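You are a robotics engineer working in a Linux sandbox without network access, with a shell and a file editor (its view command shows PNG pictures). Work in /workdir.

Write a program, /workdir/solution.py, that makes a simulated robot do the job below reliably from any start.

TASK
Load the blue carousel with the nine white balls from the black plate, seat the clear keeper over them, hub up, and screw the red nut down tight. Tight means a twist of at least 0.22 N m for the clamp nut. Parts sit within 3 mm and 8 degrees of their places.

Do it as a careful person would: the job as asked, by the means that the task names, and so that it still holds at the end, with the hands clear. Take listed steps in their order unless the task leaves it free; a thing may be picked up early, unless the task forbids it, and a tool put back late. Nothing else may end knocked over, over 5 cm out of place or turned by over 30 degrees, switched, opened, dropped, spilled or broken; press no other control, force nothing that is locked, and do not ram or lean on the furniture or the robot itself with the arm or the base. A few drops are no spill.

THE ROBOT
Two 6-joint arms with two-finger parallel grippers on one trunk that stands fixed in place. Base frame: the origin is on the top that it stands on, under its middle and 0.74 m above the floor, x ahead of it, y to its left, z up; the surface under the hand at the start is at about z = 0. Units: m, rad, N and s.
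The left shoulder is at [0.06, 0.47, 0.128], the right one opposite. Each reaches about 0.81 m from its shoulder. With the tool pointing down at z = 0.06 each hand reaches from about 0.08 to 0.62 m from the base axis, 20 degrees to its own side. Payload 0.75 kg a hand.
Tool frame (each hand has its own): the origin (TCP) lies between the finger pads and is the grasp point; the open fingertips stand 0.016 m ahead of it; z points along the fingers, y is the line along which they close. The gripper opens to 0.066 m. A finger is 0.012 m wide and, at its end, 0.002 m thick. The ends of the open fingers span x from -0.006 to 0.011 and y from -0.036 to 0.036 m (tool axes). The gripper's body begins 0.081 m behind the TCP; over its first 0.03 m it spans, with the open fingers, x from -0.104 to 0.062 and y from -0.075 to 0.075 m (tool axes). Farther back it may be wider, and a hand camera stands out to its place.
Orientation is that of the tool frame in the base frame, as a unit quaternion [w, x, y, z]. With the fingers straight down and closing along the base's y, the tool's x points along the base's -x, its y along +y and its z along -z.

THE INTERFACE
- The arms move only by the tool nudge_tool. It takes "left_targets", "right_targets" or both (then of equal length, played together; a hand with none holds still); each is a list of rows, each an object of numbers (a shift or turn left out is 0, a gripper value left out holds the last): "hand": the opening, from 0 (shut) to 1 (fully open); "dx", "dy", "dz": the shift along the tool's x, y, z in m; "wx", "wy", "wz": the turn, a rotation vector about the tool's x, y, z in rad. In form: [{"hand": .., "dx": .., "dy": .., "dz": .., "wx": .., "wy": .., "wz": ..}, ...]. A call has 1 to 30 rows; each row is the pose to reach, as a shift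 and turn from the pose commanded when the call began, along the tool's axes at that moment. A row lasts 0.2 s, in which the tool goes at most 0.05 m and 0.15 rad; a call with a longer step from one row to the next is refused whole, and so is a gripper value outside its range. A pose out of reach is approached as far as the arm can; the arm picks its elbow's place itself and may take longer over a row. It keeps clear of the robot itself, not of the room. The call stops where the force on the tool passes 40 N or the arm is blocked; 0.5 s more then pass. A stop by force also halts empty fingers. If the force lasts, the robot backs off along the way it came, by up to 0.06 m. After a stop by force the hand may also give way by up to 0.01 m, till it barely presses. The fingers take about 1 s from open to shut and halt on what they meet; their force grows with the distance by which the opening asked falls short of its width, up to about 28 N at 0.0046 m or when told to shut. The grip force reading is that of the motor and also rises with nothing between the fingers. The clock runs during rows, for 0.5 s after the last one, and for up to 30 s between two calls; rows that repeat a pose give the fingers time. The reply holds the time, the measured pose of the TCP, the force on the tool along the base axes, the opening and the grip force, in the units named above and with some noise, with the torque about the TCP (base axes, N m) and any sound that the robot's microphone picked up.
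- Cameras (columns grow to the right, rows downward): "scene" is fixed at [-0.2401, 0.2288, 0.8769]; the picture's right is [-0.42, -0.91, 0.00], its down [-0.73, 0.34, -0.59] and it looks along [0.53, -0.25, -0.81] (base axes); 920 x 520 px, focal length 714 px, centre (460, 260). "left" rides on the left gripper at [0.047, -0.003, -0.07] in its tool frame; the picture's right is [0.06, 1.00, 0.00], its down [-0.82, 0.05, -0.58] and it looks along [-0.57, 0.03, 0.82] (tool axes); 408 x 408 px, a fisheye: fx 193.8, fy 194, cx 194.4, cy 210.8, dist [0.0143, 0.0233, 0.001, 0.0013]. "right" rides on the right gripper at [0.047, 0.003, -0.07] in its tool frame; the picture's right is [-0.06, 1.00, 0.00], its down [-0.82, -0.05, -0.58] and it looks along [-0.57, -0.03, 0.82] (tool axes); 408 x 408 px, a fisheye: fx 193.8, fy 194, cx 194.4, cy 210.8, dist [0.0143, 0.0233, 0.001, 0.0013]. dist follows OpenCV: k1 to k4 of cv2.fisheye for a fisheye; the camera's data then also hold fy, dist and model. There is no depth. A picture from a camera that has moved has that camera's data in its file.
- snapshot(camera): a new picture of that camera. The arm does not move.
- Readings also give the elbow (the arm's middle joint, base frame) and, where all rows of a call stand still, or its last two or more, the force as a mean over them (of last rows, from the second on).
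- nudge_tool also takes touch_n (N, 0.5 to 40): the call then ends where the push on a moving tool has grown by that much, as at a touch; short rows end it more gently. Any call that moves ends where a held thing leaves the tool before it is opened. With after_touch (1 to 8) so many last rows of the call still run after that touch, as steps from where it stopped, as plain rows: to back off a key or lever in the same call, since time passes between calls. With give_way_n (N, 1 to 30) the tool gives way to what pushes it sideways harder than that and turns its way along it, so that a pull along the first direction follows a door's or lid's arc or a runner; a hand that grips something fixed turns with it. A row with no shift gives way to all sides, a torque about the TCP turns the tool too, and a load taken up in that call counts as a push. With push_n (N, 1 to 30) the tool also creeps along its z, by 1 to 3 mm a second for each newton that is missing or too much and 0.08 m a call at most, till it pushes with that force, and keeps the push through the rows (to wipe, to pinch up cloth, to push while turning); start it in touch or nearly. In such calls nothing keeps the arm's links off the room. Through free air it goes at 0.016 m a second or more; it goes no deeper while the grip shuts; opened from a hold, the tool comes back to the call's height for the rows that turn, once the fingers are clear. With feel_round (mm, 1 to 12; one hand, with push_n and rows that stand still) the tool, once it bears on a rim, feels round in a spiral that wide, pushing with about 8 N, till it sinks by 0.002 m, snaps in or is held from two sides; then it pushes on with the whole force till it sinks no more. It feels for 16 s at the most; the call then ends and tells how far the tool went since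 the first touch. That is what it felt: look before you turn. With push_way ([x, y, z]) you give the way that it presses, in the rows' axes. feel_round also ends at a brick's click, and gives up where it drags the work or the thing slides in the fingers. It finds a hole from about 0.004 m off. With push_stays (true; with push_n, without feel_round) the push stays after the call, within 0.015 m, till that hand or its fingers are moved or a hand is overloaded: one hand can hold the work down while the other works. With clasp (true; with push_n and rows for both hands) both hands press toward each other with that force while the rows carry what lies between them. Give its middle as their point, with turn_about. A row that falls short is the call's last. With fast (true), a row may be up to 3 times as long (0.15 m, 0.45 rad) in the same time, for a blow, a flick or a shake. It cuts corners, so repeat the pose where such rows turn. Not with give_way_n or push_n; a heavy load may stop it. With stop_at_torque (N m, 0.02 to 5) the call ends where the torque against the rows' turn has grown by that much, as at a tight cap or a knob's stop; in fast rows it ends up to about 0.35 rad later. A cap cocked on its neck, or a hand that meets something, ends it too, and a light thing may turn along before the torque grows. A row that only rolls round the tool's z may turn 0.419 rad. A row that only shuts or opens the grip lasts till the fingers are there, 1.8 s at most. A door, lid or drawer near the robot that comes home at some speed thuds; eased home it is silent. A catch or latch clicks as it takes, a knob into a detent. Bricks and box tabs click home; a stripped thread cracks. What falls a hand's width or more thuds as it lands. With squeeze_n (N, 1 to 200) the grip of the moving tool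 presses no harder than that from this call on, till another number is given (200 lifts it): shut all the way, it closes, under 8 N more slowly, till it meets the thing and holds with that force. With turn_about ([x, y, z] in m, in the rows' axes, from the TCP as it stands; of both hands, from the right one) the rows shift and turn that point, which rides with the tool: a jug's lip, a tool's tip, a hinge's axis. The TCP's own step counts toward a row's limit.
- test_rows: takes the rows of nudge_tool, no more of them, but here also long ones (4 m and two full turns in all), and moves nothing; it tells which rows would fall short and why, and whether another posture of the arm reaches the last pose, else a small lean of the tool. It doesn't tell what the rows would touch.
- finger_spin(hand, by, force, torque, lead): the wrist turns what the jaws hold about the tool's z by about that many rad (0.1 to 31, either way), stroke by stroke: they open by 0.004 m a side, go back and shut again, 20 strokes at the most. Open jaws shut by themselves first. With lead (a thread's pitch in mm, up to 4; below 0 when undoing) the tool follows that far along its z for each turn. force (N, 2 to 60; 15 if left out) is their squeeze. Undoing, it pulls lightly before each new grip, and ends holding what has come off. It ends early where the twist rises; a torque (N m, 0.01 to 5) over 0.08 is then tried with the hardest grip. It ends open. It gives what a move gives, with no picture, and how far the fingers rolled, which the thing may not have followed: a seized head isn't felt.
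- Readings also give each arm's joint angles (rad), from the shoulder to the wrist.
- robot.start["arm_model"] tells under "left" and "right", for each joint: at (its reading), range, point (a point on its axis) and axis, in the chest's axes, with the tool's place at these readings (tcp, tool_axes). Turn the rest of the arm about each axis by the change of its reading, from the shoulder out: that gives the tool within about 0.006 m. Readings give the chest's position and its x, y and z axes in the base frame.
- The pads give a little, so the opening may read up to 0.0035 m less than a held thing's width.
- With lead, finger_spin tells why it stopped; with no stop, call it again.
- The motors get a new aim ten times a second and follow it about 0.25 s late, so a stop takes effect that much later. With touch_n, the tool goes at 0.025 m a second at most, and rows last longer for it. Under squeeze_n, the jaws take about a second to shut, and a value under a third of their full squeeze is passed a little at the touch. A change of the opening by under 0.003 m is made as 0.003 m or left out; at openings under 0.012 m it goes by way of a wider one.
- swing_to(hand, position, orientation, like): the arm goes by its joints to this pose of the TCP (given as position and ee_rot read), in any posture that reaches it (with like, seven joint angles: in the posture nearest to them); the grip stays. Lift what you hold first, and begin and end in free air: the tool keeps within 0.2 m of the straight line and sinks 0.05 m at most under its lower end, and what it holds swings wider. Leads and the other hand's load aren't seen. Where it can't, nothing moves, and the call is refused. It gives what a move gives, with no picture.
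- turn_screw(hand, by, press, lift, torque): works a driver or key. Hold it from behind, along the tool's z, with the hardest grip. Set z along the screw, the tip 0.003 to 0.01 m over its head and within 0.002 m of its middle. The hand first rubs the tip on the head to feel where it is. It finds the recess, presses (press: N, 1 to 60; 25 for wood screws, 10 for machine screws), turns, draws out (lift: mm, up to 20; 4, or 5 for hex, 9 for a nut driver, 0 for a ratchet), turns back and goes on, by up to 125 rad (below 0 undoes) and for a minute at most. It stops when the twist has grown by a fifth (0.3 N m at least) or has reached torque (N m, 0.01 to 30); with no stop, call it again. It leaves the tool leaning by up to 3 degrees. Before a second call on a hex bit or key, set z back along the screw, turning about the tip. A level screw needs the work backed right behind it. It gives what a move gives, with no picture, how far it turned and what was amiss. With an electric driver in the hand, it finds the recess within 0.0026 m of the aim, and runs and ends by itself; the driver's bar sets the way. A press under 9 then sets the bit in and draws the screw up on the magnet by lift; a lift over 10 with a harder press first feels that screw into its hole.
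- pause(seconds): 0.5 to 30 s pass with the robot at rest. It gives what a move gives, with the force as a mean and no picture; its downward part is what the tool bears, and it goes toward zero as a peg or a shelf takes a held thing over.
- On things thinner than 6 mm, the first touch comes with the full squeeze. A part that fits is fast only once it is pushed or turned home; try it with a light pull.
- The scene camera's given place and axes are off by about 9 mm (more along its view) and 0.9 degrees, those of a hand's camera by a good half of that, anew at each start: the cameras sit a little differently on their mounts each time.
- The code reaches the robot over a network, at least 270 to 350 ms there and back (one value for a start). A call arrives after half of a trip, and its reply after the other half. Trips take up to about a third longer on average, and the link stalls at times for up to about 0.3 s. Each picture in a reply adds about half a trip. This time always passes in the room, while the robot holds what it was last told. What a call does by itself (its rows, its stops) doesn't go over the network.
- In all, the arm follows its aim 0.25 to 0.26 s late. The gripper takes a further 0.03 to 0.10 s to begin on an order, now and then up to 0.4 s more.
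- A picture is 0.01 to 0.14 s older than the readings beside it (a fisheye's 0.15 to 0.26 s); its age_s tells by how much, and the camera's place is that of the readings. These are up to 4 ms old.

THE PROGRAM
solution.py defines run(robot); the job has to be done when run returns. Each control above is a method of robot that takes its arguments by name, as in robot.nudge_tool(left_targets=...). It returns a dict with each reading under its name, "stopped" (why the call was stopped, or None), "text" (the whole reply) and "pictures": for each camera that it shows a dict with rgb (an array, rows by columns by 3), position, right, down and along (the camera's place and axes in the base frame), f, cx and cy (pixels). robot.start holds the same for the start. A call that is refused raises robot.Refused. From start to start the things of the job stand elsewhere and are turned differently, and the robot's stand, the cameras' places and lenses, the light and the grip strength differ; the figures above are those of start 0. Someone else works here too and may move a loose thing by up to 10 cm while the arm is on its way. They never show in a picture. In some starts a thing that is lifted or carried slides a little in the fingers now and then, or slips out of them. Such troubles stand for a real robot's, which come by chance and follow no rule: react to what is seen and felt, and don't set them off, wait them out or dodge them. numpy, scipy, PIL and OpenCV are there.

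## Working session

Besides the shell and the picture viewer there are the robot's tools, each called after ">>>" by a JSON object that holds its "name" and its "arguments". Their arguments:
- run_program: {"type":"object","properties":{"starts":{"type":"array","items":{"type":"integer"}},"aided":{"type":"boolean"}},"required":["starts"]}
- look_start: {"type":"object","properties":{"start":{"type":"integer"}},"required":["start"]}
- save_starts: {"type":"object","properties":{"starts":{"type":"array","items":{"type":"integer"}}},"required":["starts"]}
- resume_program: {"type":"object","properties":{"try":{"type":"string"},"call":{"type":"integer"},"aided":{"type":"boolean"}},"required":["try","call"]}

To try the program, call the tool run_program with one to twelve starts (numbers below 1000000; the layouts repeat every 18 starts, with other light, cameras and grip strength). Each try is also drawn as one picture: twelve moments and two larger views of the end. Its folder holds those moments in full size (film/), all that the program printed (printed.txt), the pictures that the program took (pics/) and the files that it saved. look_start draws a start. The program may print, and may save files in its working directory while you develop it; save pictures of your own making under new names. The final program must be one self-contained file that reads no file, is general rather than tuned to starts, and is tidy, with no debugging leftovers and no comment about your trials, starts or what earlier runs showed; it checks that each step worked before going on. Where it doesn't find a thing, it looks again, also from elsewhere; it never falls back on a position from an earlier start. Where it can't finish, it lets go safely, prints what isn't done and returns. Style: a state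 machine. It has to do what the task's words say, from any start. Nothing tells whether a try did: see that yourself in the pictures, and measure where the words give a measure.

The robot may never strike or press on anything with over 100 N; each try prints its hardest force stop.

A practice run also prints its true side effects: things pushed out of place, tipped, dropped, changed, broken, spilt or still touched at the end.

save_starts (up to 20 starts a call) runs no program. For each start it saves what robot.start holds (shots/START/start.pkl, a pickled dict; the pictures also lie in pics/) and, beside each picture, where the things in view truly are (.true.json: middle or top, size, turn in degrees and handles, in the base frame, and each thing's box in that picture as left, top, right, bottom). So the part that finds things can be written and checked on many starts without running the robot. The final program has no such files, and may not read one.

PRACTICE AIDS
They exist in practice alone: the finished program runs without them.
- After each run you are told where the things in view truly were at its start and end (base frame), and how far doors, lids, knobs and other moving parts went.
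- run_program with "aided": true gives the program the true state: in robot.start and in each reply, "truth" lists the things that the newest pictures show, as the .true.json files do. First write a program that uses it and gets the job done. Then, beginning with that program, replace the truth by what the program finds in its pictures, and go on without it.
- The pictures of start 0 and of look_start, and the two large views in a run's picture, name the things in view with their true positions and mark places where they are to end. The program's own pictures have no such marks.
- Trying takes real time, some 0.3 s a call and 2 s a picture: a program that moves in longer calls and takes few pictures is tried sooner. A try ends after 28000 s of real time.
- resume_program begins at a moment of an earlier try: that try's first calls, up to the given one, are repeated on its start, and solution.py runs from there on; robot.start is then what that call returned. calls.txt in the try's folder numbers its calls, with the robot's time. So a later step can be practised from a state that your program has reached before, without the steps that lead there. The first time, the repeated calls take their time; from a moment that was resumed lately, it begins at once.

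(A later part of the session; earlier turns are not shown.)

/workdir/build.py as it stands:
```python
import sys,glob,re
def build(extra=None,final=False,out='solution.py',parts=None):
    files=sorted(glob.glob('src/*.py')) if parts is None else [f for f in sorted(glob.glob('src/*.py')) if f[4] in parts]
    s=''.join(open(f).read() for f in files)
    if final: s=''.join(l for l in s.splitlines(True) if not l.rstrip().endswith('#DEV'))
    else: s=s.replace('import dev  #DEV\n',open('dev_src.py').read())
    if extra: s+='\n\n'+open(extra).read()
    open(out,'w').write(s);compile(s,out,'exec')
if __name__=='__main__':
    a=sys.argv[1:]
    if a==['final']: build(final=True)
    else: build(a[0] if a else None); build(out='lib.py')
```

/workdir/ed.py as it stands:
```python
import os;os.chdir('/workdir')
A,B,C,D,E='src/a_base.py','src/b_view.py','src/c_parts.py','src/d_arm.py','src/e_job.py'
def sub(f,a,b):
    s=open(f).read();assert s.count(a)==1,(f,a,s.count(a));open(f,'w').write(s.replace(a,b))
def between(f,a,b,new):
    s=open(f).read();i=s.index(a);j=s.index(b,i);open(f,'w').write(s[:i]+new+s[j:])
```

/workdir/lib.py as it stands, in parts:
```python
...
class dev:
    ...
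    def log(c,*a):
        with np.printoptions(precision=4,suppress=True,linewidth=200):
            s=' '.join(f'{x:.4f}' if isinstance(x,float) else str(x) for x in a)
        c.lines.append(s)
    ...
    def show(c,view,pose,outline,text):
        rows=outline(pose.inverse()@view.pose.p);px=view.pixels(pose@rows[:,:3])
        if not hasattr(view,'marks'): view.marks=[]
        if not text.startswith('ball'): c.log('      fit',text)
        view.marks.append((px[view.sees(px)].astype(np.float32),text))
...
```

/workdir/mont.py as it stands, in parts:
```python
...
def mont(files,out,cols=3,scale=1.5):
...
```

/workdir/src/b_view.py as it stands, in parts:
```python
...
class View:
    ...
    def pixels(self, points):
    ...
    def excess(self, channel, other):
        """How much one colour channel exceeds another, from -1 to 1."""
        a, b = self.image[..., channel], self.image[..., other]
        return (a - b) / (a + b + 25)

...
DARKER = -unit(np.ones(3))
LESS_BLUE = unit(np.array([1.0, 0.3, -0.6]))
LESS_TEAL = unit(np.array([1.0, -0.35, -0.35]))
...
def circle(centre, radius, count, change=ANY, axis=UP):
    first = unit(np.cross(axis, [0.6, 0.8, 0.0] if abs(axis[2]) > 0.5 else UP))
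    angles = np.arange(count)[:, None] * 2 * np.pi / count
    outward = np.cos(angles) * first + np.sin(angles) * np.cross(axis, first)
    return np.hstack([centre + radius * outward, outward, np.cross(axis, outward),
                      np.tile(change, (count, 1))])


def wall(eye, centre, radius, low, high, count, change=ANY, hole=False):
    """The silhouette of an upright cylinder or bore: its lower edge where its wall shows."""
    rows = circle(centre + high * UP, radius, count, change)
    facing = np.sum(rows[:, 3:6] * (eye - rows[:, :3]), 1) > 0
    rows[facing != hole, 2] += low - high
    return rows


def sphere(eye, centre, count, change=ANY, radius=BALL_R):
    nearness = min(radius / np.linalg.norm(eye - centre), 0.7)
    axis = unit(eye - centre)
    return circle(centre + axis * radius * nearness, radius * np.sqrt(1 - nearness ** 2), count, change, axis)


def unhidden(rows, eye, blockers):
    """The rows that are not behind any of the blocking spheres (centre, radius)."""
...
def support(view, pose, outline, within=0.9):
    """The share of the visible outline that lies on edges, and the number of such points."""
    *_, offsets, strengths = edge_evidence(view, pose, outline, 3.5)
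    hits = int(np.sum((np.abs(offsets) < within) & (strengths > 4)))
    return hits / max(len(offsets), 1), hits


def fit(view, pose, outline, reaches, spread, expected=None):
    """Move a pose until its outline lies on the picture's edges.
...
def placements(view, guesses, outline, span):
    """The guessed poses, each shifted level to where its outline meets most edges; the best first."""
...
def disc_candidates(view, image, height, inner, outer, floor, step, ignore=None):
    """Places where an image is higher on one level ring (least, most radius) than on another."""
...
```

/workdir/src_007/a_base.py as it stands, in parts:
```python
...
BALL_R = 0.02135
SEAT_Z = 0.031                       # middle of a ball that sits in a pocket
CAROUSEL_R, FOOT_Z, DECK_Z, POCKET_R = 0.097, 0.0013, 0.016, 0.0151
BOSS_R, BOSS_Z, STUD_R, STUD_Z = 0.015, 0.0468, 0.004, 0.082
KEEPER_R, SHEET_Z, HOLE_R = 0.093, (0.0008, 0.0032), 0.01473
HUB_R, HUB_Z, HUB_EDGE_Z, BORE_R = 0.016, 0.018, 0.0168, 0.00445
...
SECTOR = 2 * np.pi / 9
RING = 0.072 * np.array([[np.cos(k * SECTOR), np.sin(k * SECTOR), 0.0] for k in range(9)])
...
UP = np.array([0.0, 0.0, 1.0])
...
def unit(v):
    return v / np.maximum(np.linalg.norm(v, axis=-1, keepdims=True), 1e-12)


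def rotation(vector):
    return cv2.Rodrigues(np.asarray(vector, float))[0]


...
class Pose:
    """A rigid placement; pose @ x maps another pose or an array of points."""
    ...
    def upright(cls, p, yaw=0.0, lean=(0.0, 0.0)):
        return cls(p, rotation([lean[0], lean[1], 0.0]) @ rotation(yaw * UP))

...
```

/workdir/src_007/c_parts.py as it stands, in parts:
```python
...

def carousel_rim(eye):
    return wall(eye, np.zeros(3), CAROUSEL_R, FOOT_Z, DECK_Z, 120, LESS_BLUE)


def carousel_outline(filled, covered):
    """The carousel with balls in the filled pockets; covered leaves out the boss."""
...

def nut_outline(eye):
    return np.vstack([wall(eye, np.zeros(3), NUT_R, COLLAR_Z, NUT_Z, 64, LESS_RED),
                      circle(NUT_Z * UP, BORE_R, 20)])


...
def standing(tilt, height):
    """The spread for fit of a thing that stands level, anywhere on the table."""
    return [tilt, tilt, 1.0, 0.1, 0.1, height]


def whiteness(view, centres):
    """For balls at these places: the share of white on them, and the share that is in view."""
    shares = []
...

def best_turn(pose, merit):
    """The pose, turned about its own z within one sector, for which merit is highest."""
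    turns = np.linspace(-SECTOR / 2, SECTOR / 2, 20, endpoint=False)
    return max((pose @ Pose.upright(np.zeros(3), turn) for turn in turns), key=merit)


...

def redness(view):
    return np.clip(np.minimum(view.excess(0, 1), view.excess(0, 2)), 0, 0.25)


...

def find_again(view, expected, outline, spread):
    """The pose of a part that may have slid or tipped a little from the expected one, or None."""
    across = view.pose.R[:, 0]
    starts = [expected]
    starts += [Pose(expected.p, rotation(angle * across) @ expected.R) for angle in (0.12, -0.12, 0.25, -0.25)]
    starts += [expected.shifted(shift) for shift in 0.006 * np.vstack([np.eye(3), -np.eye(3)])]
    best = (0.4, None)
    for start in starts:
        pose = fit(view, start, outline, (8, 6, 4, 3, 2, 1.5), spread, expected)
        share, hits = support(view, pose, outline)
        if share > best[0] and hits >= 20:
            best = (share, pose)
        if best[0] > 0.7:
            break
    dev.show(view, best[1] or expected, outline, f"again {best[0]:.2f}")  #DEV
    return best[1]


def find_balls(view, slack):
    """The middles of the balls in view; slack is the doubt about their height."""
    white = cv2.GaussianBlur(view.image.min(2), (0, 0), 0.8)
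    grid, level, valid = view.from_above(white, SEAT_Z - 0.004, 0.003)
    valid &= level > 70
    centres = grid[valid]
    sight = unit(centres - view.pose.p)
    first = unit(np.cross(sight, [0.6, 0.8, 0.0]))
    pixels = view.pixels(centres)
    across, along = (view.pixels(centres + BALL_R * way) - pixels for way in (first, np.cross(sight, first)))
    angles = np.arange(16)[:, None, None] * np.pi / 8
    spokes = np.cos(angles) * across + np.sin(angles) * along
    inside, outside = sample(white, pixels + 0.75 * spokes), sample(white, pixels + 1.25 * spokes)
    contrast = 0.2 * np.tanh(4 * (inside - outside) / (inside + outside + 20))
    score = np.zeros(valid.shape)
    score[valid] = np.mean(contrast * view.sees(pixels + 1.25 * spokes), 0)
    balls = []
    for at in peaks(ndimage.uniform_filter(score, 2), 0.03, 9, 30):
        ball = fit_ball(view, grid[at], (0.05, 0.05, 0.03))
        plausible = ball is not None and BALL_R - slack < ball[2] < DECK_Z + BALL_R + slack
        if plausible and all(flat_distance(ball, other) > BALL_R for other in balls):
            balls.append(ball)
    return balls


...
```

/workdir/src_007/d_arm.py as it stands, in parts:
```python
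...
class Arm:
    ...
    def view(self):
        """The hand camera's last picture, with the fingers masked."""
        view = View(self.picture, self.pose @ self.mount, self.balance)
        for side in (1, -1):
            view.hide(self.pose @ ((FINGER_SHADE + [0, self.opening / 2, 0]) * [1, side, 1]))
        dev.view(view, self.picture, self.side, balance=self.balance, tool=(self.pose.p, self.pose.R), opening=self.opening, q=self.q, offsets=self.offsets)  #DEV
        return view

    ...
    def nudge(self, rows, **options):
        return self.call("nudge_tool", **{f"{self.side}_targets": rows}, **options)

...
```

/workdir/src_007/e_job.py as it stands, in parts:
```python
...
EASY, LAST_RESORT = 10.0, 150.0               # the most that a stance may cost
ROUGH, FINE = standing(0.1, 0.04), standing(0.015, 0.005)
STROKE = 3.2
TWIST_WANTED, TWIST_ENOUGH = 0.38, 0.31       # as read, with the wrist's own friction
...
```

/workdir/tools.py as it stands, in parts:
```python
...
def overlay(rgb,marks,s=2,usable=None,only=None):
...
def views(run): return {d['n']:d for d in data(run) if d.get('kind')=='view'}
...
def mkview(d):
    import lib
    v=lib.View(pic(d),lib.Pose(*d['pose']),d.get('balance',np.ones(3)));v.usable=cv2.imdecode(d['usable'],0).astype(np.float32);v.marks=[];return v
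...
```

```bash
cd /workdir && cat > /tmp/e2.py <<'EOF'
from ed import *
between(C,'def carousel_rim','def nut_outline','''def carousel_outline(filled):
    """The outline of the open carousel with balls in the filled pockets."""
    balls = [seat + SEAT_Z * UP for seat in RING[filled]]
    blockers = [(ball, 1.06 * BALL_R) for ball in balls] + [(0.036 * UP, 1.2 * BOSS_R)]

    def outline(eye):
        rows = [wall(eye, np.zeros(3), CAROUSEL_R, FOOT_Z, DECK_Z, 120, LESS_BLUE),
                circle(BOSS_Z * UP, BOSS_R, 32)]
        rows += [sphere(eye, ball, 32, DARKER) for ball in balls]
        rows += [circle(seat + DECK_Z * UP, POCKET_R, 24) for seat in RING[~filled]]
        return unhidden(np.vstack(rows), eye, blockers)
    return outline


def covered_outline(eye, height=BOSS_Z):
    """The rim and the holes of the keeper's sheet, by default as it sits on the carousel."""
    rows = [wall(eye, height * UP, KEEPER_R, *SHEET_Z, 120, LESS_TEAL)]
    rows += [wall(eye, seat + height * UP, HOLE_R, *SHEET_Z, 24, -LESS_TEAL, hole=True) for seat in RING]
    return unhidden(np.vstack(rows), eye, [((height + 0.01) * UP, 1.2 * HUB_R)])


def keeper_outline(eye):
    return np.vstack([covered_outline(eye, 0.0),
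                      circle(HUB_EDGE_Z * UP, HUB_R, 48), circle(HUB_EDGE_Z * UP, BORE_R, 16)])


''')
between(C,'def best_turn','def redness','''def turned(pose):
    """The pose at evenly spread turns about its own z, through one sector."""
    return [pose @ Pose.upright(np.zeros(3), turn) for turn in (np.arange(12) / 12 - 0.5) * SECTOR]


def tipped(pose):
    """The pose, tipped a little and more in all directions."""
    return [Pose(pose.p, rotation(angle * way) @ pose.R) for angle in (0.14, 0.28) for way in unit(RING)]


def best_of(results, enough):
    """The best in a series of (support, pose), which ends early at one that is good enough."""
    best = (0.0, None)
    for result in results:
        best = max(best, result, key=lambda entry: entry[0])
        if best[0] > enough:
            break
    return best


def pocket_states(view, pose, known):
    """Which pockets hold a ball; pockets that are out of sight keep their known state."""
    white, seen = whiteness(view, pose @ (RING + SEAT_Z * UP))
    return np.where(seen > 0.4, white > 0.8, known)


def find_carousel(view, spread, near, filled, covered=False):
    """The pose of the open or covered carousel, or None. Its pockets are numbered as in near."""
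    def outline_at(pose):
        return covered_outline if covered else carousel_outline(pocket_states(view, pose, filled))

    def starts():
        outline = covered_outline if covered else carousel_outline(filled)
        if near:
            yield near
            yield from placements(view, turned(near), outline, 0.03)[:2]
        blue = np.clip(view.excess(2, 0), 0, 0.25)
        for place in disc_candidates(view, blue, DECK_Z, (0.0, 0.092), (0.102, 0.12), 0.05, 0.004)[:2]:
            guesses = turned(Pose.upright(place, near.yaw if near else 0.0))
            yield from placements(view, guesses, outline, 0.03)[:3]

    def refine(pose):
        level = Pose.upright(pose.p * [1, 1, 0], pose.yaw)
        for reach in (6, 4, 3, 2, 1.5):
            pose = fit(view, pose, outline_at(pose), [reach], spread, level)
        share, hits = support(view, pose, outline_at(pose))
        dev.show(view, pose, outline_at(pose), f"{'covered' if covered else 'carousel'} {share:.2f} {hits} {pose.p[2]:.4f}")  #DEV
        stands = abs(pose.p[2]) < 0.005 + 1.5 * spread[5] and pose.tilt < 0.08 + spread[0]
        return (share if hits > 60 and stands else 0), pose

    share, pose = best_of(map(refine, starts()), 0.6)
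    return pose if share > 0.5 else None


def find_keeper(view, spread):
    """The pose of the keeper where it lies, on the table or askew on something, or None."""
    teal = np.clip(view.excess(1, 0), -0.02, 0.08)

    def starts():
        for height in (0.0, 0.03, 0.06):
            other = (view.excess(2, 1) > 0.09 + height) | (view.image.max(2) < 45)
            for place in disc_candidates(view, teal, height + SHEET_Z[1], (0.02, 0.09), (0.097, 0.115),
                                         0.008, 0.004, other)[:2]:
                guesses = turned(Pose(place + height * UP))
                if height:
                    guesses = [pose for guess in guesses[::2] for pose in [guess] + tipped(guess)]
                yield from placements(view, guesses, keeper_outline, 0.02)[:2]

    def refine(start):
        pose = fit(view, start, keeper_outline, (8, 6, 4, 3, 2, 1.5), spread if start.p[2] < 0.01 else ROUGH)
        share, hits = support(view, pose, keeper_outline, 1.2)
        dev.show(view, pose, keeper_outline, f"keeper {share:.2f} {hits} {pose.p[2]:.4f}")  #DEV
        return (share if hits > 60 else 0), pose

    share, pose = best_of(map(refine, starts()), 0.6)
    return pose if share > 0.5 else None


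''')
between(C,'def find_again','def find_balls','''def find_again(view, expected, outline, spread):
    """The pose of a part that may have slid or tipped a little from the expected one, or None."""
    def starts():
        yield expected
        shifted = [expected.shifted(height * UP) for height in (0.0, -0.005, 0.005, -0.01)]
        yield from placements(view, shifted, outline, 0.01)[:2]
        yield from placements(view, tipped(expected), outline, 0.006)[:4]

    def refine(start):
        pose = fit(view, start, outline, (8, 6, 4, 3, 2, 1.5), spread, start)
        share, hits = support(view, pose, outline)
        return (share if hits >= 20 else 0), pose

    share, pose = best_of(map(refine, starts()), 0.65)
    dev.show(view, pose or expected, outline, f"again {share:.2f}")  #DEV
    return pose if share > 0.4 else None


''')
sub(C,'''    return [tilt, tilt, 1.0, 0.1, 0.1, height]
''','''    return [tilt, tilt, 1.0, 0.1, 0.1, height]


ROUGH, FIXED, FINE = standing(0.1, 0.02), standing(0.03, 0.015), standing(0.015, 0.005)
''')
sub(E,'ROUGH, FINE = standing(0.1, 0.04), standing(0.015, 0.005)\n','')
EOF
python3 /tmp/e2.py && python3 build.py && cat > t3.py <<'EOF'
from tools import *; from lib import *; import time,re,sys
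rng=np.random.default_rng(0)
def states(run):
    out={};st=None;car=None
    for l in open(f'runs/{run}/log.txt'):
        if l.startswith('STATE'): st=l.split()[1];f=np.array([int(x) for x in re.findall(r'\d',l.split('[')[1])],bool)
        m=re.match(r'carousel \[(.*?)\] (\S+)',l)
        if m and name!='scene': car=Pose.upright(np.array(m[1].split(),float)*[1,1,0],float(m[2]))
        m=re.match(r'   view (\d+) (\w+)',l)
        if m: name=m[2];out[int(m[1])]=(st,f,car)
    return out
if __name__=='__main__':
  for run,ns,cov in (('007_start0',[36,37,38,39],1),('007_start16',[51,54,55,56,62,63],1),('007_start11',[42,43,45,51,52,54,55,56],1),('007_start0',[34,35,20,21],0),('007_start16',[34,35,36,37,38,41,52,57],0)):
    V=views(run);S=states(run)
    for n in ns:
        st,f,car=S[n];o=[]
        for k in range(5):
            v=mkview(V[n]);d=0 if k==0 else 0.02 if k<4 else 0.1;a=rng.uniform(0,7)
            near=Pose.upright(car.p+[d*np.cos(a),d*np.sin(a),0],car.yaw+(k>0)*rng.uniform(-.3,.3));t=time.time()
            p=find_carousel(v,FIXED if V[n]['name']=='scene' else ROUGH if run=='007_start16' and 33<n<42 else FINE,near,f if f.sum()!=6 else np.ones(9,bool),bool(cov))
            o.append(('None' if p is None else str((1000*(p.p-car.p)).round(1)))+f' {max(float(m[1].split()[1]) for m in v.marks):.2f}/{len(v.marks)} {time.time()-t:.1f}s')
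        print(run[4:],n,V[n]['name'][0],st,' | '.join(o))
EOF
python3 t3.py
```

```text
start0 36 r check_keeper [1.7 1.4 2. ] 0.87/1 0.0s | [1.7 1.4 2. ] 0.88/2 0.2s | [1.7 1.4 2. ] 0.87/2 0.3s | [1.7 1.4 2. ] 0.88/2 0.3s | None 0.14/3 0.3s
start0 37 r check_keeper [1.1 1.8 1.8] 0.91/1 0.0s | [1.  1.8 1.8] 0.92/2 0.2s | [1.  1.8 1.8] 0.91/2 0.2s | [1.3 1.7 2.1] 0.91/1 0.0s | None 0.26/3 0.2s
start0 38 r check_keeper [-0.1  2.   2.2] 0.92/1 0.0s | [-0.1  2.   2.1] 0.93/1 0.0s | [-0.2  1.9  2.1] 0.92/1 0.0s | [-0.1  2.   2.1] 0.93/2 0.1s | None 0.14/3 0.2s
start0 39 s check_keeper [  4.4 -15.3 -15. ] 0.88/1 0.0s | [  4.3 -15.3 -14.8] 0.88/2 0.2s | [  4.5 -15.3 -15.1] 0.88/2 0.2s | [  4.3 -15.2 -14.8] 0.88/2 0.2s | [  4.4 -15.3 -14.9] 0.88/4 0.4s
start16 51 r check_keeper [ 0.7 -0.7  0.7] 0.66/1 0.0s | [ 0.7 -1.   1.1] 0.65/2 0.1s | [ 0.6 -0.8  0.9] 0.65/2 0.1s | [ 0.7 -1.2  1.4] 0.65/2 0.1s | None 0.16/3 0.2s
start16 54 r check_keeper [ 0.6 -0.7  0.3] 0.88/1 0.0s | [ 0.6 -0.7  0.3] 0.88/2 0.2s | [ 0.6 -0.7  0.3] 0.89/2 0.2s | [ 0.6 -0.7  0.3] 0.88/2 0.2s | None 0.23/3 0.3s
start16 55 r check_keeper [ 0.5 -0.8  0.9] 0.86/1 0.0s | [ 0.5 -0.8  0.9] 0.87/1 0.0s | [ 0.5 -0.8  0.9] 0.86/2 0.1s | [ 0.5 -0.8  0.8] 0.87/2 0.1s | None 0.16/3 0.2s
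start16 56 r check_keeper [ 0.4 -1.1  1.5] 0.63/1 0.0s | [ 0.4 -1.1  1.5] 0.65/2 0.1s | [ 0.5 -0.8  1.2] 0.64/2 0.1s | [ 0.4 -0.9  1.3] 0.61/2 0.2s | None 0.13/3 0.2s
start16 62 s check_keeper [ 0.9 11.3  6.6] 0.75/2 0.2s | [ 0.9 11.3  6.6] 0.75/2 0.2s | [ 0.8 11.3  6.6] 0.77/2 0.1s | [ 0.8 11.4  6.5] 0.76/2 0.1s | [ 0.8 11.3  6.6] 0.77/4 0.3s
start16 63 r check_keeper [-0.1 -0.5  0.6] 0.88/1 0.0s | [-0.1 -0.5  0.6] 0.89/2 0.2s | [-0.2 -0.5  0.6] 0.89/2 0.2s | [-0.2 -0.5  0.6] 0.88/2 0.2s | None 0.12/3 0.3s
start11 42 r start_nut [-1.1  0.6  0.4] 0.76/1 0.0s | [-1.1  0.6  0.4] 0.76/2 0.4s | [-1.1  0.6  0.4] 0.75/2 0.2s | [-1.1  0.6  0.4] 0.76/2 0.2s | None 0.14/3 0.2s
start11 43 r start_nut [-2.1 -0.3  0.6] 0.82/1 0.0s | [-2.1 -0.3  0.6] 0.83/2 0.2s | [-2.1 -0.3  0.6] 0.82/2 0.2s | [-2.1 -0.3  0.7] 0.81/2 0.2s | [-2.1 -0.3  0.6] 0.81/4 0.4s
start11 45 r start_nut [0.4 0.3 0.4] 0.68/1 0.0s | [0.2 0.2 0.6] 0.69/2 0.1s | [ 0.2 -0.   1.1] 0.71/2 0.1s | [0.3 0.1 0.7] 0.69/2 0.1s | [ 0.1 -0.1  1.1] 0.69/4 0.3s
start11 51 r start_nut [0.  0.3 0.4] 0.85/1 0.0s | [0.  0.3 0.4] 0.86/2 0.5s | [0.  0.3 0.4] 0.86/2 0.4s | [0.  0.3 0.4] 0.88/2 0.3s | None 0.16/3 0.2s
start11 52 l check_nut [-0.6  8.6  0.3] 0.87/1 0.0s | [-0.7  8.6  0.2] 0.88/2 0.2s | [-0.7  8.6  0.2] 0.88/1 0.0s | [-0.6  8.6  0.3] 0.87/2 0.2s | None 0.15/3 0.2s
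start11 54 l check_nut [0.6 8.6 1.7] 0.73/1 0.0s | [0.6 8.5 1.7] 0.74/1 0.0s | [0.6 8.8 2. ] 0.72/1 0.0s | [0.6 8.5 1.6] 0.73/1 0.0s | None 0.14/3 0.2s
start11 55 l run_down [-0.6  0.6  0.5] 0.87/1 0.0s | [-0.6  0.6  0.5] 0.89/2 0.2s | [-0.6  0.6  0.5] 0.88/2 0.2s | [-0.6  0.6  0.5] 0.88/2 0.1s | None 0.17/3 0.2s
start11 56 l run_down [-0.9  0.8  0.8] 0.90/1 0.0s | [-0.9  0.8  0.8] 0.89/2 0.2s | [-0.9  0.8  0.8] 0.89/2 0.3s | [-0.9  0.8  0.8] 0.89/2 0.4s | None 0.19/3 0.3s
start0 34 r seat_keeper [-0.  -0.4 -0.3] 0.60/1 0.0s | [ 0.  -0.4 -0.2] 0.59/6 0.7s | [ 0.  -0.4 -0.2] 0.60/6 0.6s | [ 0.  -0.4 -0.2] 0.59/6 0.7s | None 0.23/6 0.5s
start0 35 r seat_keeper [ 0.2 -0.  -0.2] 0.57/3 0.4s | [ 0.1  0.  -0.1] 0.58/3 0.5s | [ 0.2  0.  -0.1] 0.59/3 0.5s | [ 0.2  0.  -0.1] 0.57/3 0.4s | None 0.15/3 0.3s
start0 20 l seat_ball [-0.4 -0.2 -0.4] 0.77/1 0.0s | [-0.4 -0.2 -0.4] 0.77/2 0.2s | [-0.5 -0.2 -0.4] 0.77/2 0.3s | [-0.4 -0.2 -0.4] 0.76/2 0.4s | [-0.4 -0.2 -0.4] 0.76/4 0.4s
start0 21 l fetch_ball None 0.72/6 0.3s | None 0.72/6 0.4s | None 0.72/6 0.4s | None 0.72/6 0.7s | None 0.74/6 0.3s
start16 34 r fetch_keeper [-12.9   2.1   0.8] 0.83/2 0.1s | [-12.9   2.1   0.7] 0.86/2 0.2s | [-12.9   2.1   0.7] 0.83/2 0.2s | [-13.    2.1   0.7] 0.85/2 0.2s | [-12.9   2.2   0.7] 0.86/4 0.5s
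start16 35 r fetch_keeper [-12.    2.6   1. ] 0.85/2 0.2s | [-12.    2.6   1. ] 0.84/2 0.2s | [-12.    2.6   1. ] 0.84/2 0.2s | [-12.    2.6   1.1] 0.84/2 0.3s | [-12.    2.6   1. ] 0.85/4 0.5s
start16 36 r fetch_keeper [-10.9   0.6  -0.3] 0.85/1 0.0s | [-10.9   0.6  -0.3] 0.84/2 0.2s | [-10.9   0.6  -0.4] 0.84/2 0.3s | [-10.9   0.6  -0.3] 0.84/2 0.2s | [-10.9   0.6  -0.3] 0.85/4 0.3s
start16 37 r fetch_keeper [-0.9 -2.4  1.6] 0.92/1 0.0s | [-0.9 -2.4  1.6] 0.92/2 0.3s | [-0.9 -2.4  1.6] 0.93/2 0.4s | [-0.9 -2.4  1.6] 0.93/2 0.4s | [-0.9 -2.4  1.6] 0.91/4 0.5s
start16 38 s fetch_keeper [-17.1  22.6  -0.7] 0.77/2 0.2s | [-17.   22.6  -0.8] 0.78/2 0.2s | [-17.1  22.6  -1. ] 0.77/1 0.0s | [-17.   22.7  -1. ] 0.78/2 0.2s | [-17.   22.6  -0.9] 0.79/4 0.4s
start16 41 r fetch_keeper [ 1.7 -1.2  0.2] 0.88/1 0.0s | [ 1.7 -1.2  0.3] 0.88/2 0.2s | [ 1.8 -1.1  0.4] 0.87/2 0.2s | [ 1.7 -1.2  0.3] 0.87/2 0.1s | [ 1.7 -1.1  0.2] 0.89/4 0.3s
start16 52 r seat_keeper [-0.8 -0.1  0.2] 0.54/6 0.6s | [-0.8 -0.   0.2] 0.53/6 0.7s | [-0.8 -0.1  0.1] 0.54/6 0.4s | [-0.8 -0.   0.1] 0.53/6 0.5s | None 0.21/6 0.6s
start16 57 r seat_keeper [-0.8 -0.5 -0. ] 0.57/6 0.6s | [-0.9 -0.5 -0. ] 0.56/6 0.4s | [-0.8 -0.5 -0.1] 0.57/6 0.4s | [-0.8 -0.5 -0. ] 0.56/6 0.8s | None 0.27/6 0.5s
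```

```bash
cd /workdir && cat > /tmp/e3.py <<'EOF'
from ed import *
sub(C,'''        for place in disc_candidates(view, blue, DECK_Z, (0.0, 0.092), (0.102, 0.12), 0.05, 0.004)[:2]:
''','''        top = BOSS_Z if covered else DECK_Z
        for place in disc_candidates(view, blue, top, (0.0, 0.092), (0.102, 0.12), 0.03, 0.004)[:2]:
''')
sub(C,'''    share, pose = best_of(map(refine, starts()), 0.6)
    return pose if share > 0.5 else None


def find_keeper''','''    share, pose = best_of(map(refine, starts()), 0.55)
    return pose if share > 0.45 else None


def find_keeper''')
EOF
python3 /tmp/e3.py; python3 build.py; cat > /tmp/v.py <<'EOF'
import sys;sys.path.insert(0,'/workdir')
from t3 import *
ims=[]
for run,n in (('007_start0',36),('007_start16',51),('007_start16',56),('007_start11',42),('007_start11',54),('007_start16',52)):
    V=views(run);st,f,car=states(run)[n];v=mkview(V[n]);p=find_carousel(v,FINE,car,np.ones(9,bool),n!=52)
    c=v.pixels(car@(0.05*UP)).astype(int);im=overlay(v.image.clip(0,255),v.marks[:1],3);x,y=np.clip(c*3-330,0,408*3-660);ims.append(im[y:y+660,x:x+660])
    v=mkview(V[n]);print(find_carousel(v,FINE,car.shifted([0.07,0.07,0]),np.ones(9,bool),n!=52) is not None,[m[1] for m in v.marks])
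mont(ims,'pics/a.png',3,0.9)
EOF
python3 /tmp/v.py
```

```text
True ['covered 0.11 33 -0.0013', 'covered 0.16 46 0.0011', 'covered 0.15 42 0.0006', 'covered 0.88 293 0.0020']
True ['covered 0.09 28 -0.0041', 'covered 0.14 43 -0.0039', 'covered 0.14 44 -0.0038', 'covered 0.66 222 0.0009']
True ['covered 0.08 25 -0.0016', 'covered 0.13 41 -0.0012', 'covered 0.13 42 -0.0021', 'covered 0.64 214 0.0013']
True ['covered 0.10 17 0.0037', 'covered 0.14 28 0.0003', 'covered 0.11 22 -0.0011', 'covered 0.76 206 0.0004']
True ['covered 0.07 24 -0.0052', 'covered 0.11 38 -0.0021', 'covered 0.12 39 0.0003', 'covered 0.71 240 0.0015']
False ['carousel 0.08 17 0.0019', 'carousel 0.10 26 0.0002', 'carousel 0.10 24 0.0035', 'carousel 0.17 31 0.0005', 'carousel 0.16 30 -0.0031', 'carousel 0.13 26 -0.0040', 'carousel 0.14 48 -0.0027', 'carousel 0.14 47 -0.0018', 'carousel 0.15 50 0.0018']
```

View /workdir/pics/a.png

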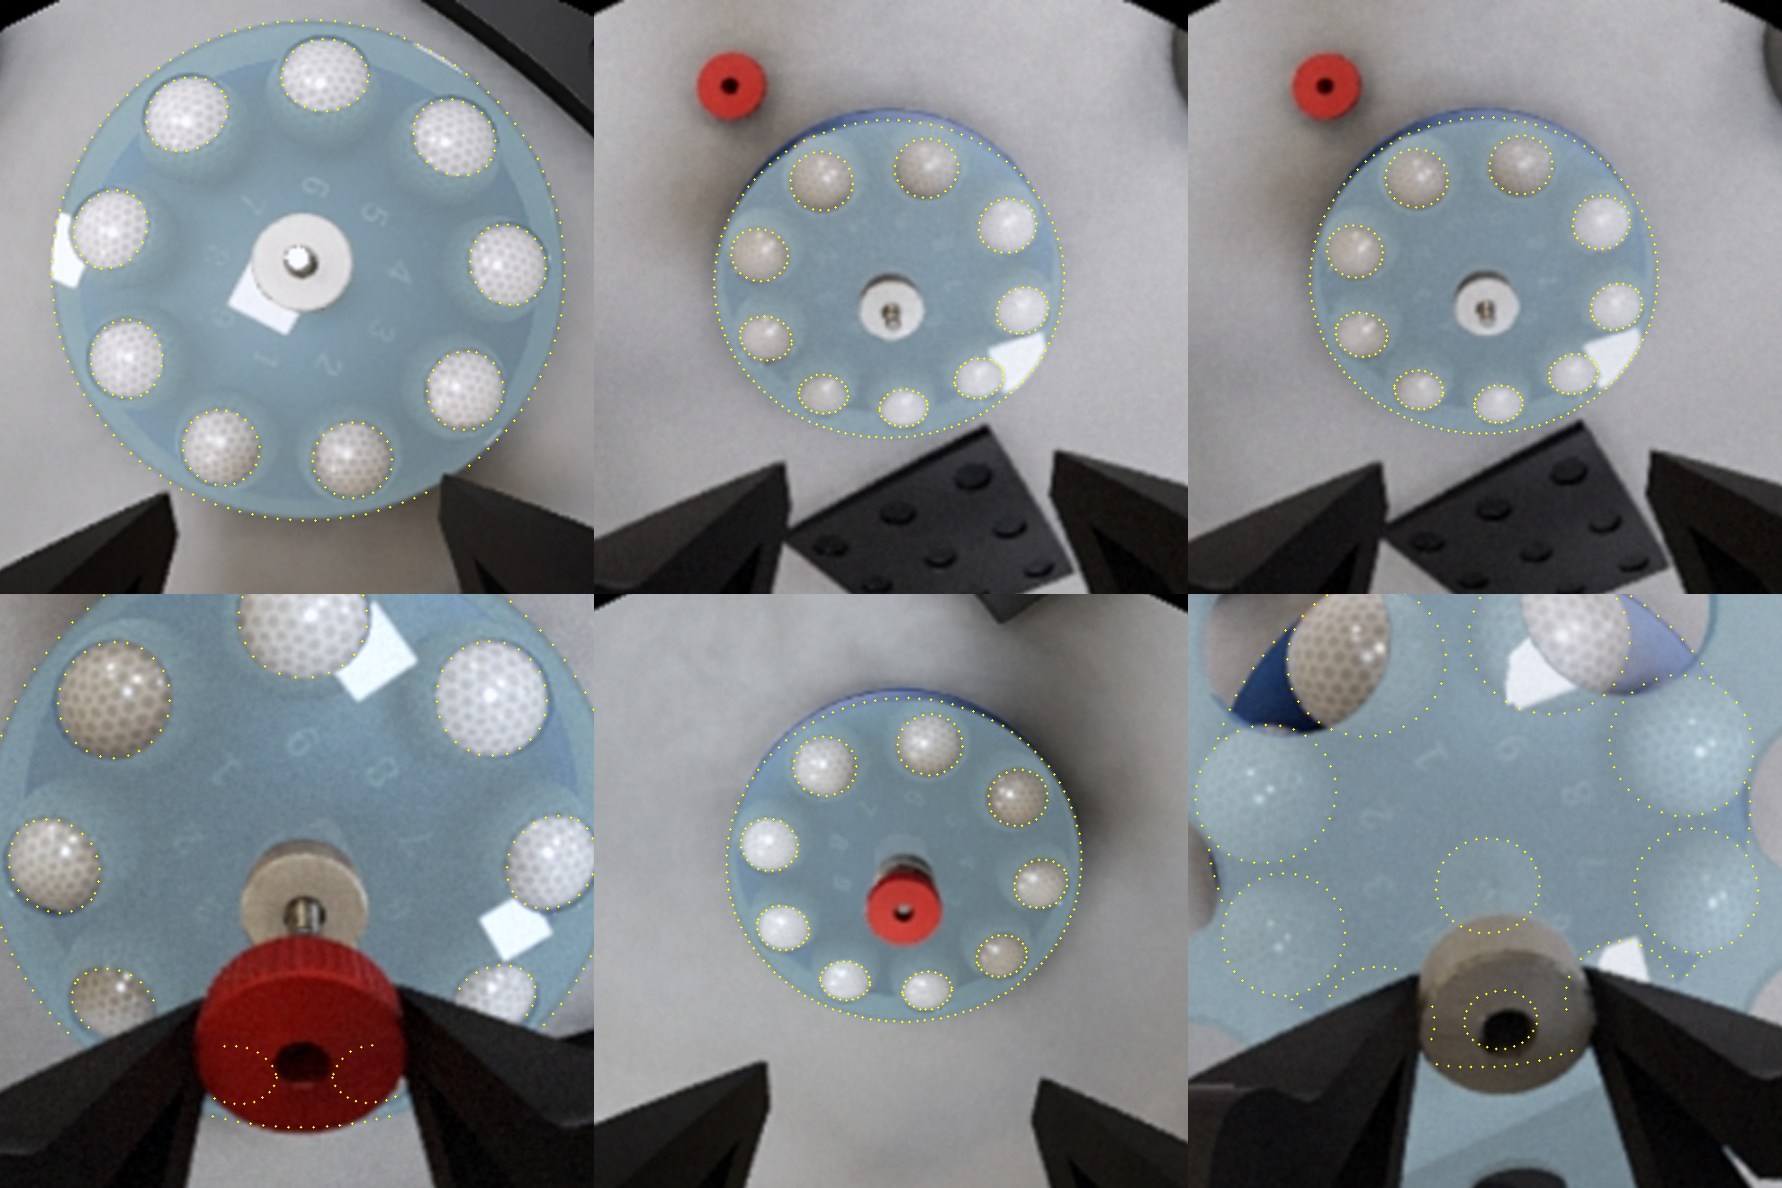

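```bash
cd /workdir && sed -n '/#191 /,$p' runs/007_start11/log.txt | grep -v "text:\|   off" | cut -c1-215 | sed 's/nudge_tool //; s/_targets//' | head -110
```

```text
  #191 t=485.6 l {'left': 17, 'stop_at_torque': 0.12} at [ 0.3264  0.0102  0.0904 -1.9433 -0.001  -0.0023] w 0.0328 g 23.5 q3 1.0100 F [  7.7 -15.    2.2] Tz 0.0500  
  #192 t=488.5 l {'left': 9} at [0.325  0.0117 0.0885 1.2471 0.0058 0.0048] w 0.0458 g 0.0 q3 1.0200 F [ 0.  -0.1 -2.3] Tz 0.0300  
  #193 t=494.6 l {'left': 17, 'stop_at_torque': 0.12} at [ 0.3247  0.0106  0.0884 -1.9478  0.004   0.0011] w 0.0328 g 23.3 q3 1.0100 F [-7.2 12.5 -3.5] Tz 0.0300  
     TRUTH scan carousel ([0.319, 0.008, 0.041], -90.0, 0)
     TRUTH ball keeper ([0.32, 0.008, 0.056], -9.0, 0)
     TRUTH clamp nut ([0.319, 0.007, 0.08], 164.0, 0)
  #194 t=497.4 l {'left': 9} at [0.3251 0.0116 0.0887 1.2443 0.007  0.0032] w 0.0458 g 0.0 q3 1.0100 F [ 0.  -0.8 -1.3] Tz -0.0400  
  #195 t=502.3 l {'left': 17, 'stop_at_torque': 0.12} at [ 0.3252  0.0121  0.0886 -1.9406  0.0073  0.0033] w 0.0330 g 22.7 q3 1.0200 F [-3.1  5.1  0. ] Tz 0.0500  
  #196 t=505.2 l {'left': 9} at [0.3252 0.0116 0.0888 1.2443 0.0042 0.0037] w 0.0460 g 0.1 q3 1.0200 F [ 1.3 -2.2 -0.9] Tz 0.0300  
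   view 57 left
      fit again 0.90
nut [0.3243 0.0125 0.0701] [-0.0033  0.0026  0.0713]
  #198 t=507.6 l {'left': 5} at [0.3228 0.0131 0.0877 1.2541 0.0069 0.0032] w 0.0460 g 0.1 q3 1.0400 F [-5.1  8.2 -4.6] Tz 0.0100  
  #199 t=509.5 l {'left': 5} at [ 0.3234  0.013   0.089   1.2513 -0.0008  0.0002] w 0.0460 g 0.1 q3 1.0400 F [  6.4 -11.1   0.8] Tz -0.0100  
  #200 t=516.3 l {'left': 17, 'stop_at_torque': 0.12} at [ 0.323   0.0119  0.0885 -1.9436 -0.0022 -0.0006] w 0.0328 g 23.0 q3 1.0400 F [-2.   3.9  0. ] Tz 0.0600  
     TRUTH ball keeper ([0.318, 0.01, 0.056], -10.0, 0)
     TRUTH clamp nut ([0.318, 0.009, 0.078], 164.0, 0)
  #201 t=519.1 l {'left': 9} at [0.3231 0.0126 0.0886 1.2413 0.0009 0.0014] w 0.0458 g 0.1 q3 1.0400 F [ 1.  -1.1 -2.7] Tz 0.0500  
  #202 t=525.6 l {'left': 17, 'stop_at_torque': 0.12} at [ 0.324   0.0144  0.0882 -1.938   0.0084  0.0016] w 0.0330 g 23.3 q3 1.0400 F [-0.3  0.7 -0.8] Tz 0.0700  
  #203 t=528.4 l {'left': 9} at [0.3234 0.0136 0.0879 1.244  0.0025 0.0026] w 0.0460 g 0.0 q3 1.0400 F [-4.   6.2 -5. ] Tz 0.0100  
  #204 t=533.8 l {'left': 17, 'stop_at_torque': 0.12} at [ 0.3234  0.0135  0.0879 -1.9425  0.0012  0.0017] w 0.0330 g 22.8 q3 1.0400 F [ 4.6 -7.3  0.4] Tz 0.0300  
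  #205 t=536.6 l {'left': 9} at [0.3234 0.0139 0.0886 1.2425 0.0058 0.0049] w 0.0460 g 0.1 q3 1.0400 F [-2.4  5.8 -3.7] Tz 0.0300  
   view 58 left
      fit again 0.90
nut [0.323  0.0144 0.0683] [-0.0046  0.0045  0.0695]
  #207 t=542.2 l {'left': 17, 'stop_at_torque': 0.12} at [ 0.3238  0.0141  0.0883 -1.9363  0.0034  0.0055] w 0.0330 g 23.0 q3 1.0400 F [-2.1  4.9 -0.1] Tz 0.0800  
     TRUTH clamp nut ([0.318, 0.009, 0.076], -22.0, 0)
  #208 t=545.2 l {'left': 9} at [0.3245 0.0135 0.0881 1.2513 0.0009 0.0014] w 0.0460 g 0.1 q3 1.0400 F [-3.7  7.4 -3.8] Tz -0.0200  
  #209 t=551.6 l {'left': 17, 'stop_at_torque': 0.12} at [ 0.3234  0.0133  0.0882 -1.938   0.0012  0.0016] w 0.0330 g 23.3 q3 1.0400 F [ 3.2 -6.8  0. ] Tz 0.0300  
  #210 t=554.5 l {'left': 9} at [ 0.3238  0.0122  0.0898  1.2441 -0.0007  0.0003] w 0.0460 g 0.1 q3 1.0300 F [ 1.8 -2.9 -0.2] Tz 0.0000  
  #211 t=561.1 l {'left': 17, 'stop_at_torque': 0.12} at [ 0.3242  0.0149  0.0892 -1.9407  0.0084  0.0016] w 0.0325 g 23.1 q3 1.0400 F [-2.2  2.7  0.8] Tz 0.0400  
  #212 t=564.0 l {'left': 9} at [ 0.324   0.0125  0.0894  1.2469 -0.0035  0.0008] w 0.0456 g 0.1 q3 1.0400 F [-1.3  1.5 -2.7] Tz 0.0200  
   view 59 left
      fit again 0.76
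nut [0.3232 0.0151 0.0655] [-0.0044  0.0051  0.0667]
  #214 t=566.5 l {'left': 5} at [0.3228 0.0151 0.0834 1.2482 0.0025 0.0026] w 0.0456 g 0.0 q3 1.0600 F [  6.5 -11.8   0.3] Tz 0.0000  
  #215 t=568.4 l {'left': 5} at [ 0.323   0.0137  0.0876  1.2539 -0.0052 -0.0004] w 0.0456 g 0.1 q3 1.0600 F [  6.  -11.8   3. ] Tz -0.0400  
  #216 t=570.2 l {'left': 5} at [0.3217 0.0167 0.0814 1.2537 0.009  0.0072] w 0.0456 g 0.1 q3 1.0700 F [-4.8  6.9 -5.6] Tz -0.0400  
   view 60 left
      fit again 0.78
nut [0.3231 0.015  0.0658] [-0.0045  0.0051  0.067 ]
  #218 t=572.7 l {'left': 5} at [0.3224 0.0155 0.0832 1.2537 0.0041 0.0037] w 0.0456 g 0.2 q3 1.0700 F [-4.3  7.9 -4.7] Tz -0.0300  
  #219 t=574.6 l {'left': 5} at [ 0.3236  0.0152  0.0845  1.2553 -0.0002 -0.0042] w 0.0456 g 0.0 q3 1.0700 F [  8.5 -15.    1.5] Tz 0.0100  
  #220 t=576.5 l {'left': 5} at [ 0.3231  0.0151  0.0858  1.2554  0.002  -0.0002] w 0.0456 g 0.1 q3 1.0600 F [ 3.5 -6.   0.7] Tz -0.0400  
  #221 t=583.6 l {'left': 17, 'stop_at_torque': 0.12} at [ 0.3227  0.0138  0.0852 -1.9411 -0.0038 -0.0017] w 0.0323 g 23.0 q3 1.0600 F [ 1.4 -2.7  0.1] Tz 0.0900  
     TRUTH scan carousel ([0.317, 0.01, 0.041], -91.0, 0)
  #222 t=586.5 l {'left': 9} at [ 0.3224  0.0143  0.0854  1.241   0.0004 -0.0013] w 0.0464 g 0.1 q3 1.0600 F [ 2.4 -7.8  0.2] Tz 0.0200  
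  #223 t=593.1 l {'left': 17, 'stop_at_torque': 0.12} at [ 0.3228  0.0148  0.0864 -1.9411 -0.0022 -0.0005] w 0.0321 g 23.1 q3 1.0600 F [-2.7  2.7 -0.5] Tz 0.0400  
     TRUTH clamp nut ([0.317, 0.01, 0.074], -34.0, 0)
  #224 t=596.2 l {'left': 9} at [ 0.3231  0.0143  0.0869  1.2482 -0.004  -0.002 ] w 0.0462 g 0.1 q3 1.0600 F [ 0.9 -2.  -0.3] Tz 0.0000  
  #225 t=602.8 l {'left': 17, 'stop_at_torque': 0.12} at [ 0.3228  0.0149  0.0864 -1.6965 -0.0007 -0.0027] w 0.0319 g 23.0 q3 1.0600 F [ 2.  -3.6  1.8] Tz -0.2000 STOP stopped in row 17 (left hand
  #226 t=604.5 l {'left': 1} at [ 0.3228  0.0149  0.0863 -1.6937 -0.0007 -0.0027] w 0.0460 g 0.2 q3 1.0600 F [ 2.7 -5.   2.2] Tz -0.0200  
STATE tighten left [1 1 1 1 1 1 1 1 1]
   view 61 left
      fit again 0.74
nut [0.322  0.0138 0.0641] [-0.0056  0.0039  0.0653]
  #228 t=606.1 l swing_to {} at [ 0.3229  0.0145  0.0863 -1.6938 -0.005  -0.0038] w 0.0460 g 0.0 q3 1.0700 F [ 5.7 -7.9  0.4] Tz -0.0200  
  #229 t=608.0 l {'left': 5} at [ 0.3221  0.0123  0.0868 -1.6937 -0.0063 -0.0023] w 0.0460 g 0.0 q3 1.0500 F [-1.3  2.8 -1.3] Tz 0.0200  
  #230 t=609.8 l {'left': 5} at [ 0.3223  0.011   0.0839 -1.6908  0.0008 -0.0015] w 0.0460 g 0.0 q3 1.0400 F [  7.7 -13.    2.6] Tz 0.0100  
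  #231 t=611.1 l {'left': 1} at [ 0.3225  0.0112  0.0838 -1.6908  0.0008 -0.0015] w 0.0321 g 23.0 q3 1.0400 F [-3.6  6.1 -0.4] Tz -0.0100  
  #232 t=612.5 l {'left': 3} at [ 0.3224  0.0112  0.0837 -1.7205  0.0009 -0.0013] w 0.0321 g 23.1 q3 1.0400 F [ 10.1 -17.7   3. ] Tz 0.2100  
twist 0.2162 -0.7056 23.1
  #233 t=614.0 l {'left': 3} at [ 0.3222  0.0113  0.0838 -1.7677  0.0012 -0.001 ] w 0.0321 g 23.3 q3 1.0400 F [-4.9  8.6 -1.6] Tz 0.2500  
twist 0.2426 -0.7526 23.3
  #234 t=615.5 l {'left': 3} at [ 0.3221  0.0113  0.0837 -1.8145  0.0003  0.0008] w 0.0321 g 22.6 q3 1.0400 F [  7.8 -14.5   5.3] Tz 0.2700  
twist 0.2766 -0.8003 22.6
  #235 t=616.9 l {'left': 3} at [ 0.322   0.0114  0.0838 -1.8561  0.0005  0.0011] w 0.0321 g 23.0 q3 1.0400 F [-2.2  2.3  0.1] Tz 0.3300  
twist 0.3282 -0.8419 23.0
  #236 t=618.4 l {'left': 3} at [ 0.3218  0.0113  0.0838 -1.9049  0.0009  0.0014] w 0.0321 g 23.1 q3 1.0400 F [ 1.6 -3.7  0.9] Tz 0.3400  
twist 0.3431 -0.8903 23.1
  #237 t=619.9 l {'left': 3} at [ 0.3215  0.0114  0.0838 -1.9526  0.0001  0.0033] w 0.0321 g 22.6 q3 1.0500 F [ 1.6 -3.1  0.2] Tz 0.3800  
twist 0.3832 -0.9387 22.6
  #238 t=621.1 l {'left': 1} at [ 0.3217  0.0111  0.0838 -1.9949 -0.0019 -0.0002] w 0.0462 g 0.1 q3 1.0500 F [ 2.9 -4.7  0.2] Tz 0.0500  
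STATE check_nut left [1 1 1 1 1 1 1 1 1]
  #239 t=628.0 l {'left': 30} at [ 0.3349  0.0327  0.1404 -0.9415 -0.0641  0.0384] w 0.0462 g 0.1 q3 1.0300 F [  8.5 -14.1   0.4] Tz -0.0200  
  #240 t=634.3 l {'left': 27} at [ 0.3524  0.0596  0.1605  1.1036 -0.1362  0.0745] w 0.0462 g 0.1 q3 1.1100 F [  8.8 -11.5   3.9] Tz -0.0500  
   view 62 left
      fit carousel 0.18 60
  #242 t=639.2 l {'left': 17} at [ 0.3487  0.0683  0.1903  1.2065 -0.1422  0.0583] w 0.0462 g 0.1 q3 1.0900 F [-4.8  5.2 -6. ] Tz 0.0700  
   view 63 left
      fit carousel 0.17 58
  #244 t=644.7 l {'left': 20} at [ 0.3454  0.0498  0.2305 -0.7438 -0.2241  0.058 ] w 0.0462 g 0.0 q3 0.9400 F [ 14.6 -18.2   7.1] Tz -0.0700  
  #245 t=648.5 l {'left': 15} at [ 0.3255  0.053   0.2575 -1.5994 -0.3065  0.0093] w 0.0462 g 0.0 q3 1.0600 F [ 3.2 -3.5  1.6] Tz -0.0400  
   view 64 left
      fit carousel 0.46 167
   view 65 scene
      fit carousel 0.74 271
carousel [ 0.328   0.0113 -0.0084] -0.1773 [-0.0075 -0.0053] [1 1 1 1 1 1 1 1 1]
TROUBLE the carousel is not where it was
STATE check_nut left [1 1 1 1 1 1 1 1 1]
  #248 t=656.9 l {'left': 30} at [ 0.3502  0.0564  0.1728  0.2035 -0.1549  0.0873] w 0.0462 g 0.1 q3 1.0700 F [ 7.8 -9.2  4.6] Tz -0.0500  
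  #249 t=661.3 l {'left': 17} at [ 0.3495  0.0603  0.1458  1.101  -0.1308  0.0734] w 0.0462 g 0.1 q3 1.1700 F [ 1.  -2.  -6.8] Tz 0.0900  
   view 66 left
      fit carousel 0.20 68
  #251 t=666.1 l {'left': 17} at [ 0.3462  0.0682  0.1849  1.2015 -0.1547  0.0526] w 0.0462 g 0.1 q3 1.1400 F [-3.4  3.4 -5.5] Tz 0.0200  
   view 67 left
      fit carousel 0.26 91
  #253 t=671.8 l {'left': 20} at [ 0.3416  0.052   0.2261 -0.7518 -0.241   0.0486] w 0.0462 g 0.1 q3 1.0200 F [ 12.4 -15.1   5.9] Tz -0.0400  
  #254 t=675.6 l {'left': 15} at [ 0.3241  0.0545  0.254  -1.6001 -0.3183  0.0012] w 0.0462 g 0.0 q3 1.1100 F [-5.3  7.7 -7.3] Tz 0.0200  
   view 68 left
      fit carousel 0.52 191
carousel [ 0.3231  0.0151 -0.0014] -0.1789 [-0.0051  0.0018] [1 1 1 1 1 1 1 1 1]
      fit again 0.73
STATE finish left [1 1 1 1 1 1 1 1 1]
  #256 t=681.2 l {'left': 28} at [ 0.5655  0.3222  0.2292 -0.8381 -0.0378  0.0034] w 0.0462 g 0.0 q3 0.2800 F [-9.9  3.2 -2.7] Tz -0.0800  
```

```bash
cd /workdir && sed -n '/#238 /,$p' runs/007_start11/log.txt | grep "#\|   off\|text" | cut -c1-330 | sed 's/nudge_tool //; s/_targets//' | head -40; sed -n '236,262p' runs/007_start11/calls.txt | cut -c1-250; grep "#202" runs/007_start16/log.txt
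```

```text
  #238 t=621.1 l {'left': 1} at [ 0.3217  0.0111  0.0838 -1.9949 -0.0019 -0.0002] w 0.0462 g 0.1 q3 1.0500 F [ 2.9 -4.7  0.2] Tz 0.0500  
  #239 t=628.0 l {'left': 30} at [ 0.3349  0.0327  0.1404 -0.9415 -0.0641  0.0384] w 0.0462 g 0.1 q3 1.0300 F [  8.5 -14.1   0.4] Tz -0.0200  
  #240 t=634.3 l {'left': 27} at [ 0.3524  0.0596  0.1605  1.1036 -0.1362  0.0745] w 0.0462 g 0.1 q3 1.1100 F [  8.8 -11.5   3.9] Tz -0.0500  
   off [  32.5075   -9.8498   -1.1475 -596.4154   12.5144   93.8396]
  #242 t=639.2 l {'left': 17} at [ 0.3487  0.0683  0.1903  1.2065 -0.1422  0.0583] w 0.0462 g 0.1 q3 1.0900 F [-4.8  5.2 -6. ] Tz 0.0700  
   off [  35.7328   -4.4003   -1.0305 -593.4836    3.9246   92.3882]
  #244 t=644.7 l {'left': 20} at [ 0.3454  0.0498  0.2305 -0.7438 -0.2241  0.058 ] w 0.0462 g 0.0 q3 0.9400 F [ 14.6 -18.2   7.1] Tz -0.0700  
  #245 t=648.5 l {'left': 15} at [ 0.3255  0.053   0.2575 -1.5994 -0.3065  0.0093] w 0.0462 g 0.0 q3 1.0600 F [ 3.2 -3.5  1.6] Tz -0.0400  
   off [  21.3218    6.5351   -0.0243 -599.4445  -54.0279  171.3496]
  #248 t=656.9 l {'left': 30} at [ 0.3502  0.0564  0.1728  0.2035 -0.1549  0.0873] w 0.0462 g 0.1 q3 1.0700 F [ 7.8 -9.2  4.6] Tz -0.0500  
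  #249 t=661.3 l {'left': 17} at [ 0.3495  0.0603  0.1458  1.101  -0.1308  0.0734] w 0.0462 g 0.1 q3 1.1700 F [ 1.  -2.  -6.8] Tz 0.0900  
   off [  29.2301  -10.495    -8.6206 -599.0145   17.9757   92.7005]
  #251 t=666.1 l {'left': 17} at [ 0.3462  0.0682  0.1849  1.2015 -0.1547  0.0526] w 0.0462 g 0.1 q3 1.1400 F [-3.4  3.4 -5.5] Tz 0.0200  
   off [  32.8943   -5.9768    0.7342 -598.5489   -8.6692   86.6536]
  #253 t=671.8 l {'left': 20} at [ 0.3416  0.052   0.2261 -0.7518 -0.241   0.0486] w 0.0462 g 0.1 q3 1.0200 F [ 12.4 -15.1   5.9] Tz -0.0400  
  #254 t=675.6 l {'left': 15} at [ 0.3241  0.0545  0.254  -1.6001 -0.3183  0.0012] w 0.0462 g 0.0 q3 1.1100 F [-5.3  7.7 -7.3] Tz 0.0200  
   off [  19.5606    6.6712    3.634  -600.1209  -65.8189  163.2484]
  #256 t=681.2 l {'left': 28} at [ 0.5655  0.3222  0.2292 -0.8381 -0.0378  0.0034] w 0.0462 g 0.0 q3 0.2800 F [-9.9  3.2 -2.7] Tz -0.0800  
236 618.4 s nudge_tool
237 619.9 s nudge_tool
238 621.1 s nudge_tool
239 628.0 s nudge_tool
240 634.3 s nudge_tool
241 634.6 s snapshot
242 639.2 s nudge_tool
243 639.6 s snapshot
244 644.7 s nudge_tool
245 648.5 s nudge_tool
246 648.9 s snapshot
247 649.5 s snapshot
248 656.9 s nudge_tool
249 661.3 s nudge_tool
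250 661.6 s snapshot
251 666.1 s nudge_tool
252 666.5 s snapshot
253 671.8 s nudge_tool
254 675.6 s nudge_tool
255 676.0 s snapshot
256 681.2 s nudge_tool
  #202 t=492.0 r nudge_tool {'right_targets': 7} at [ 0.2226  0.0039  0.2496 -1.7774  0.1522 -0.0336] w 0.0515 g 0.1 q3 0.9000 F [ 0.  -0.9 -7. ] Tz 0.0000  
```

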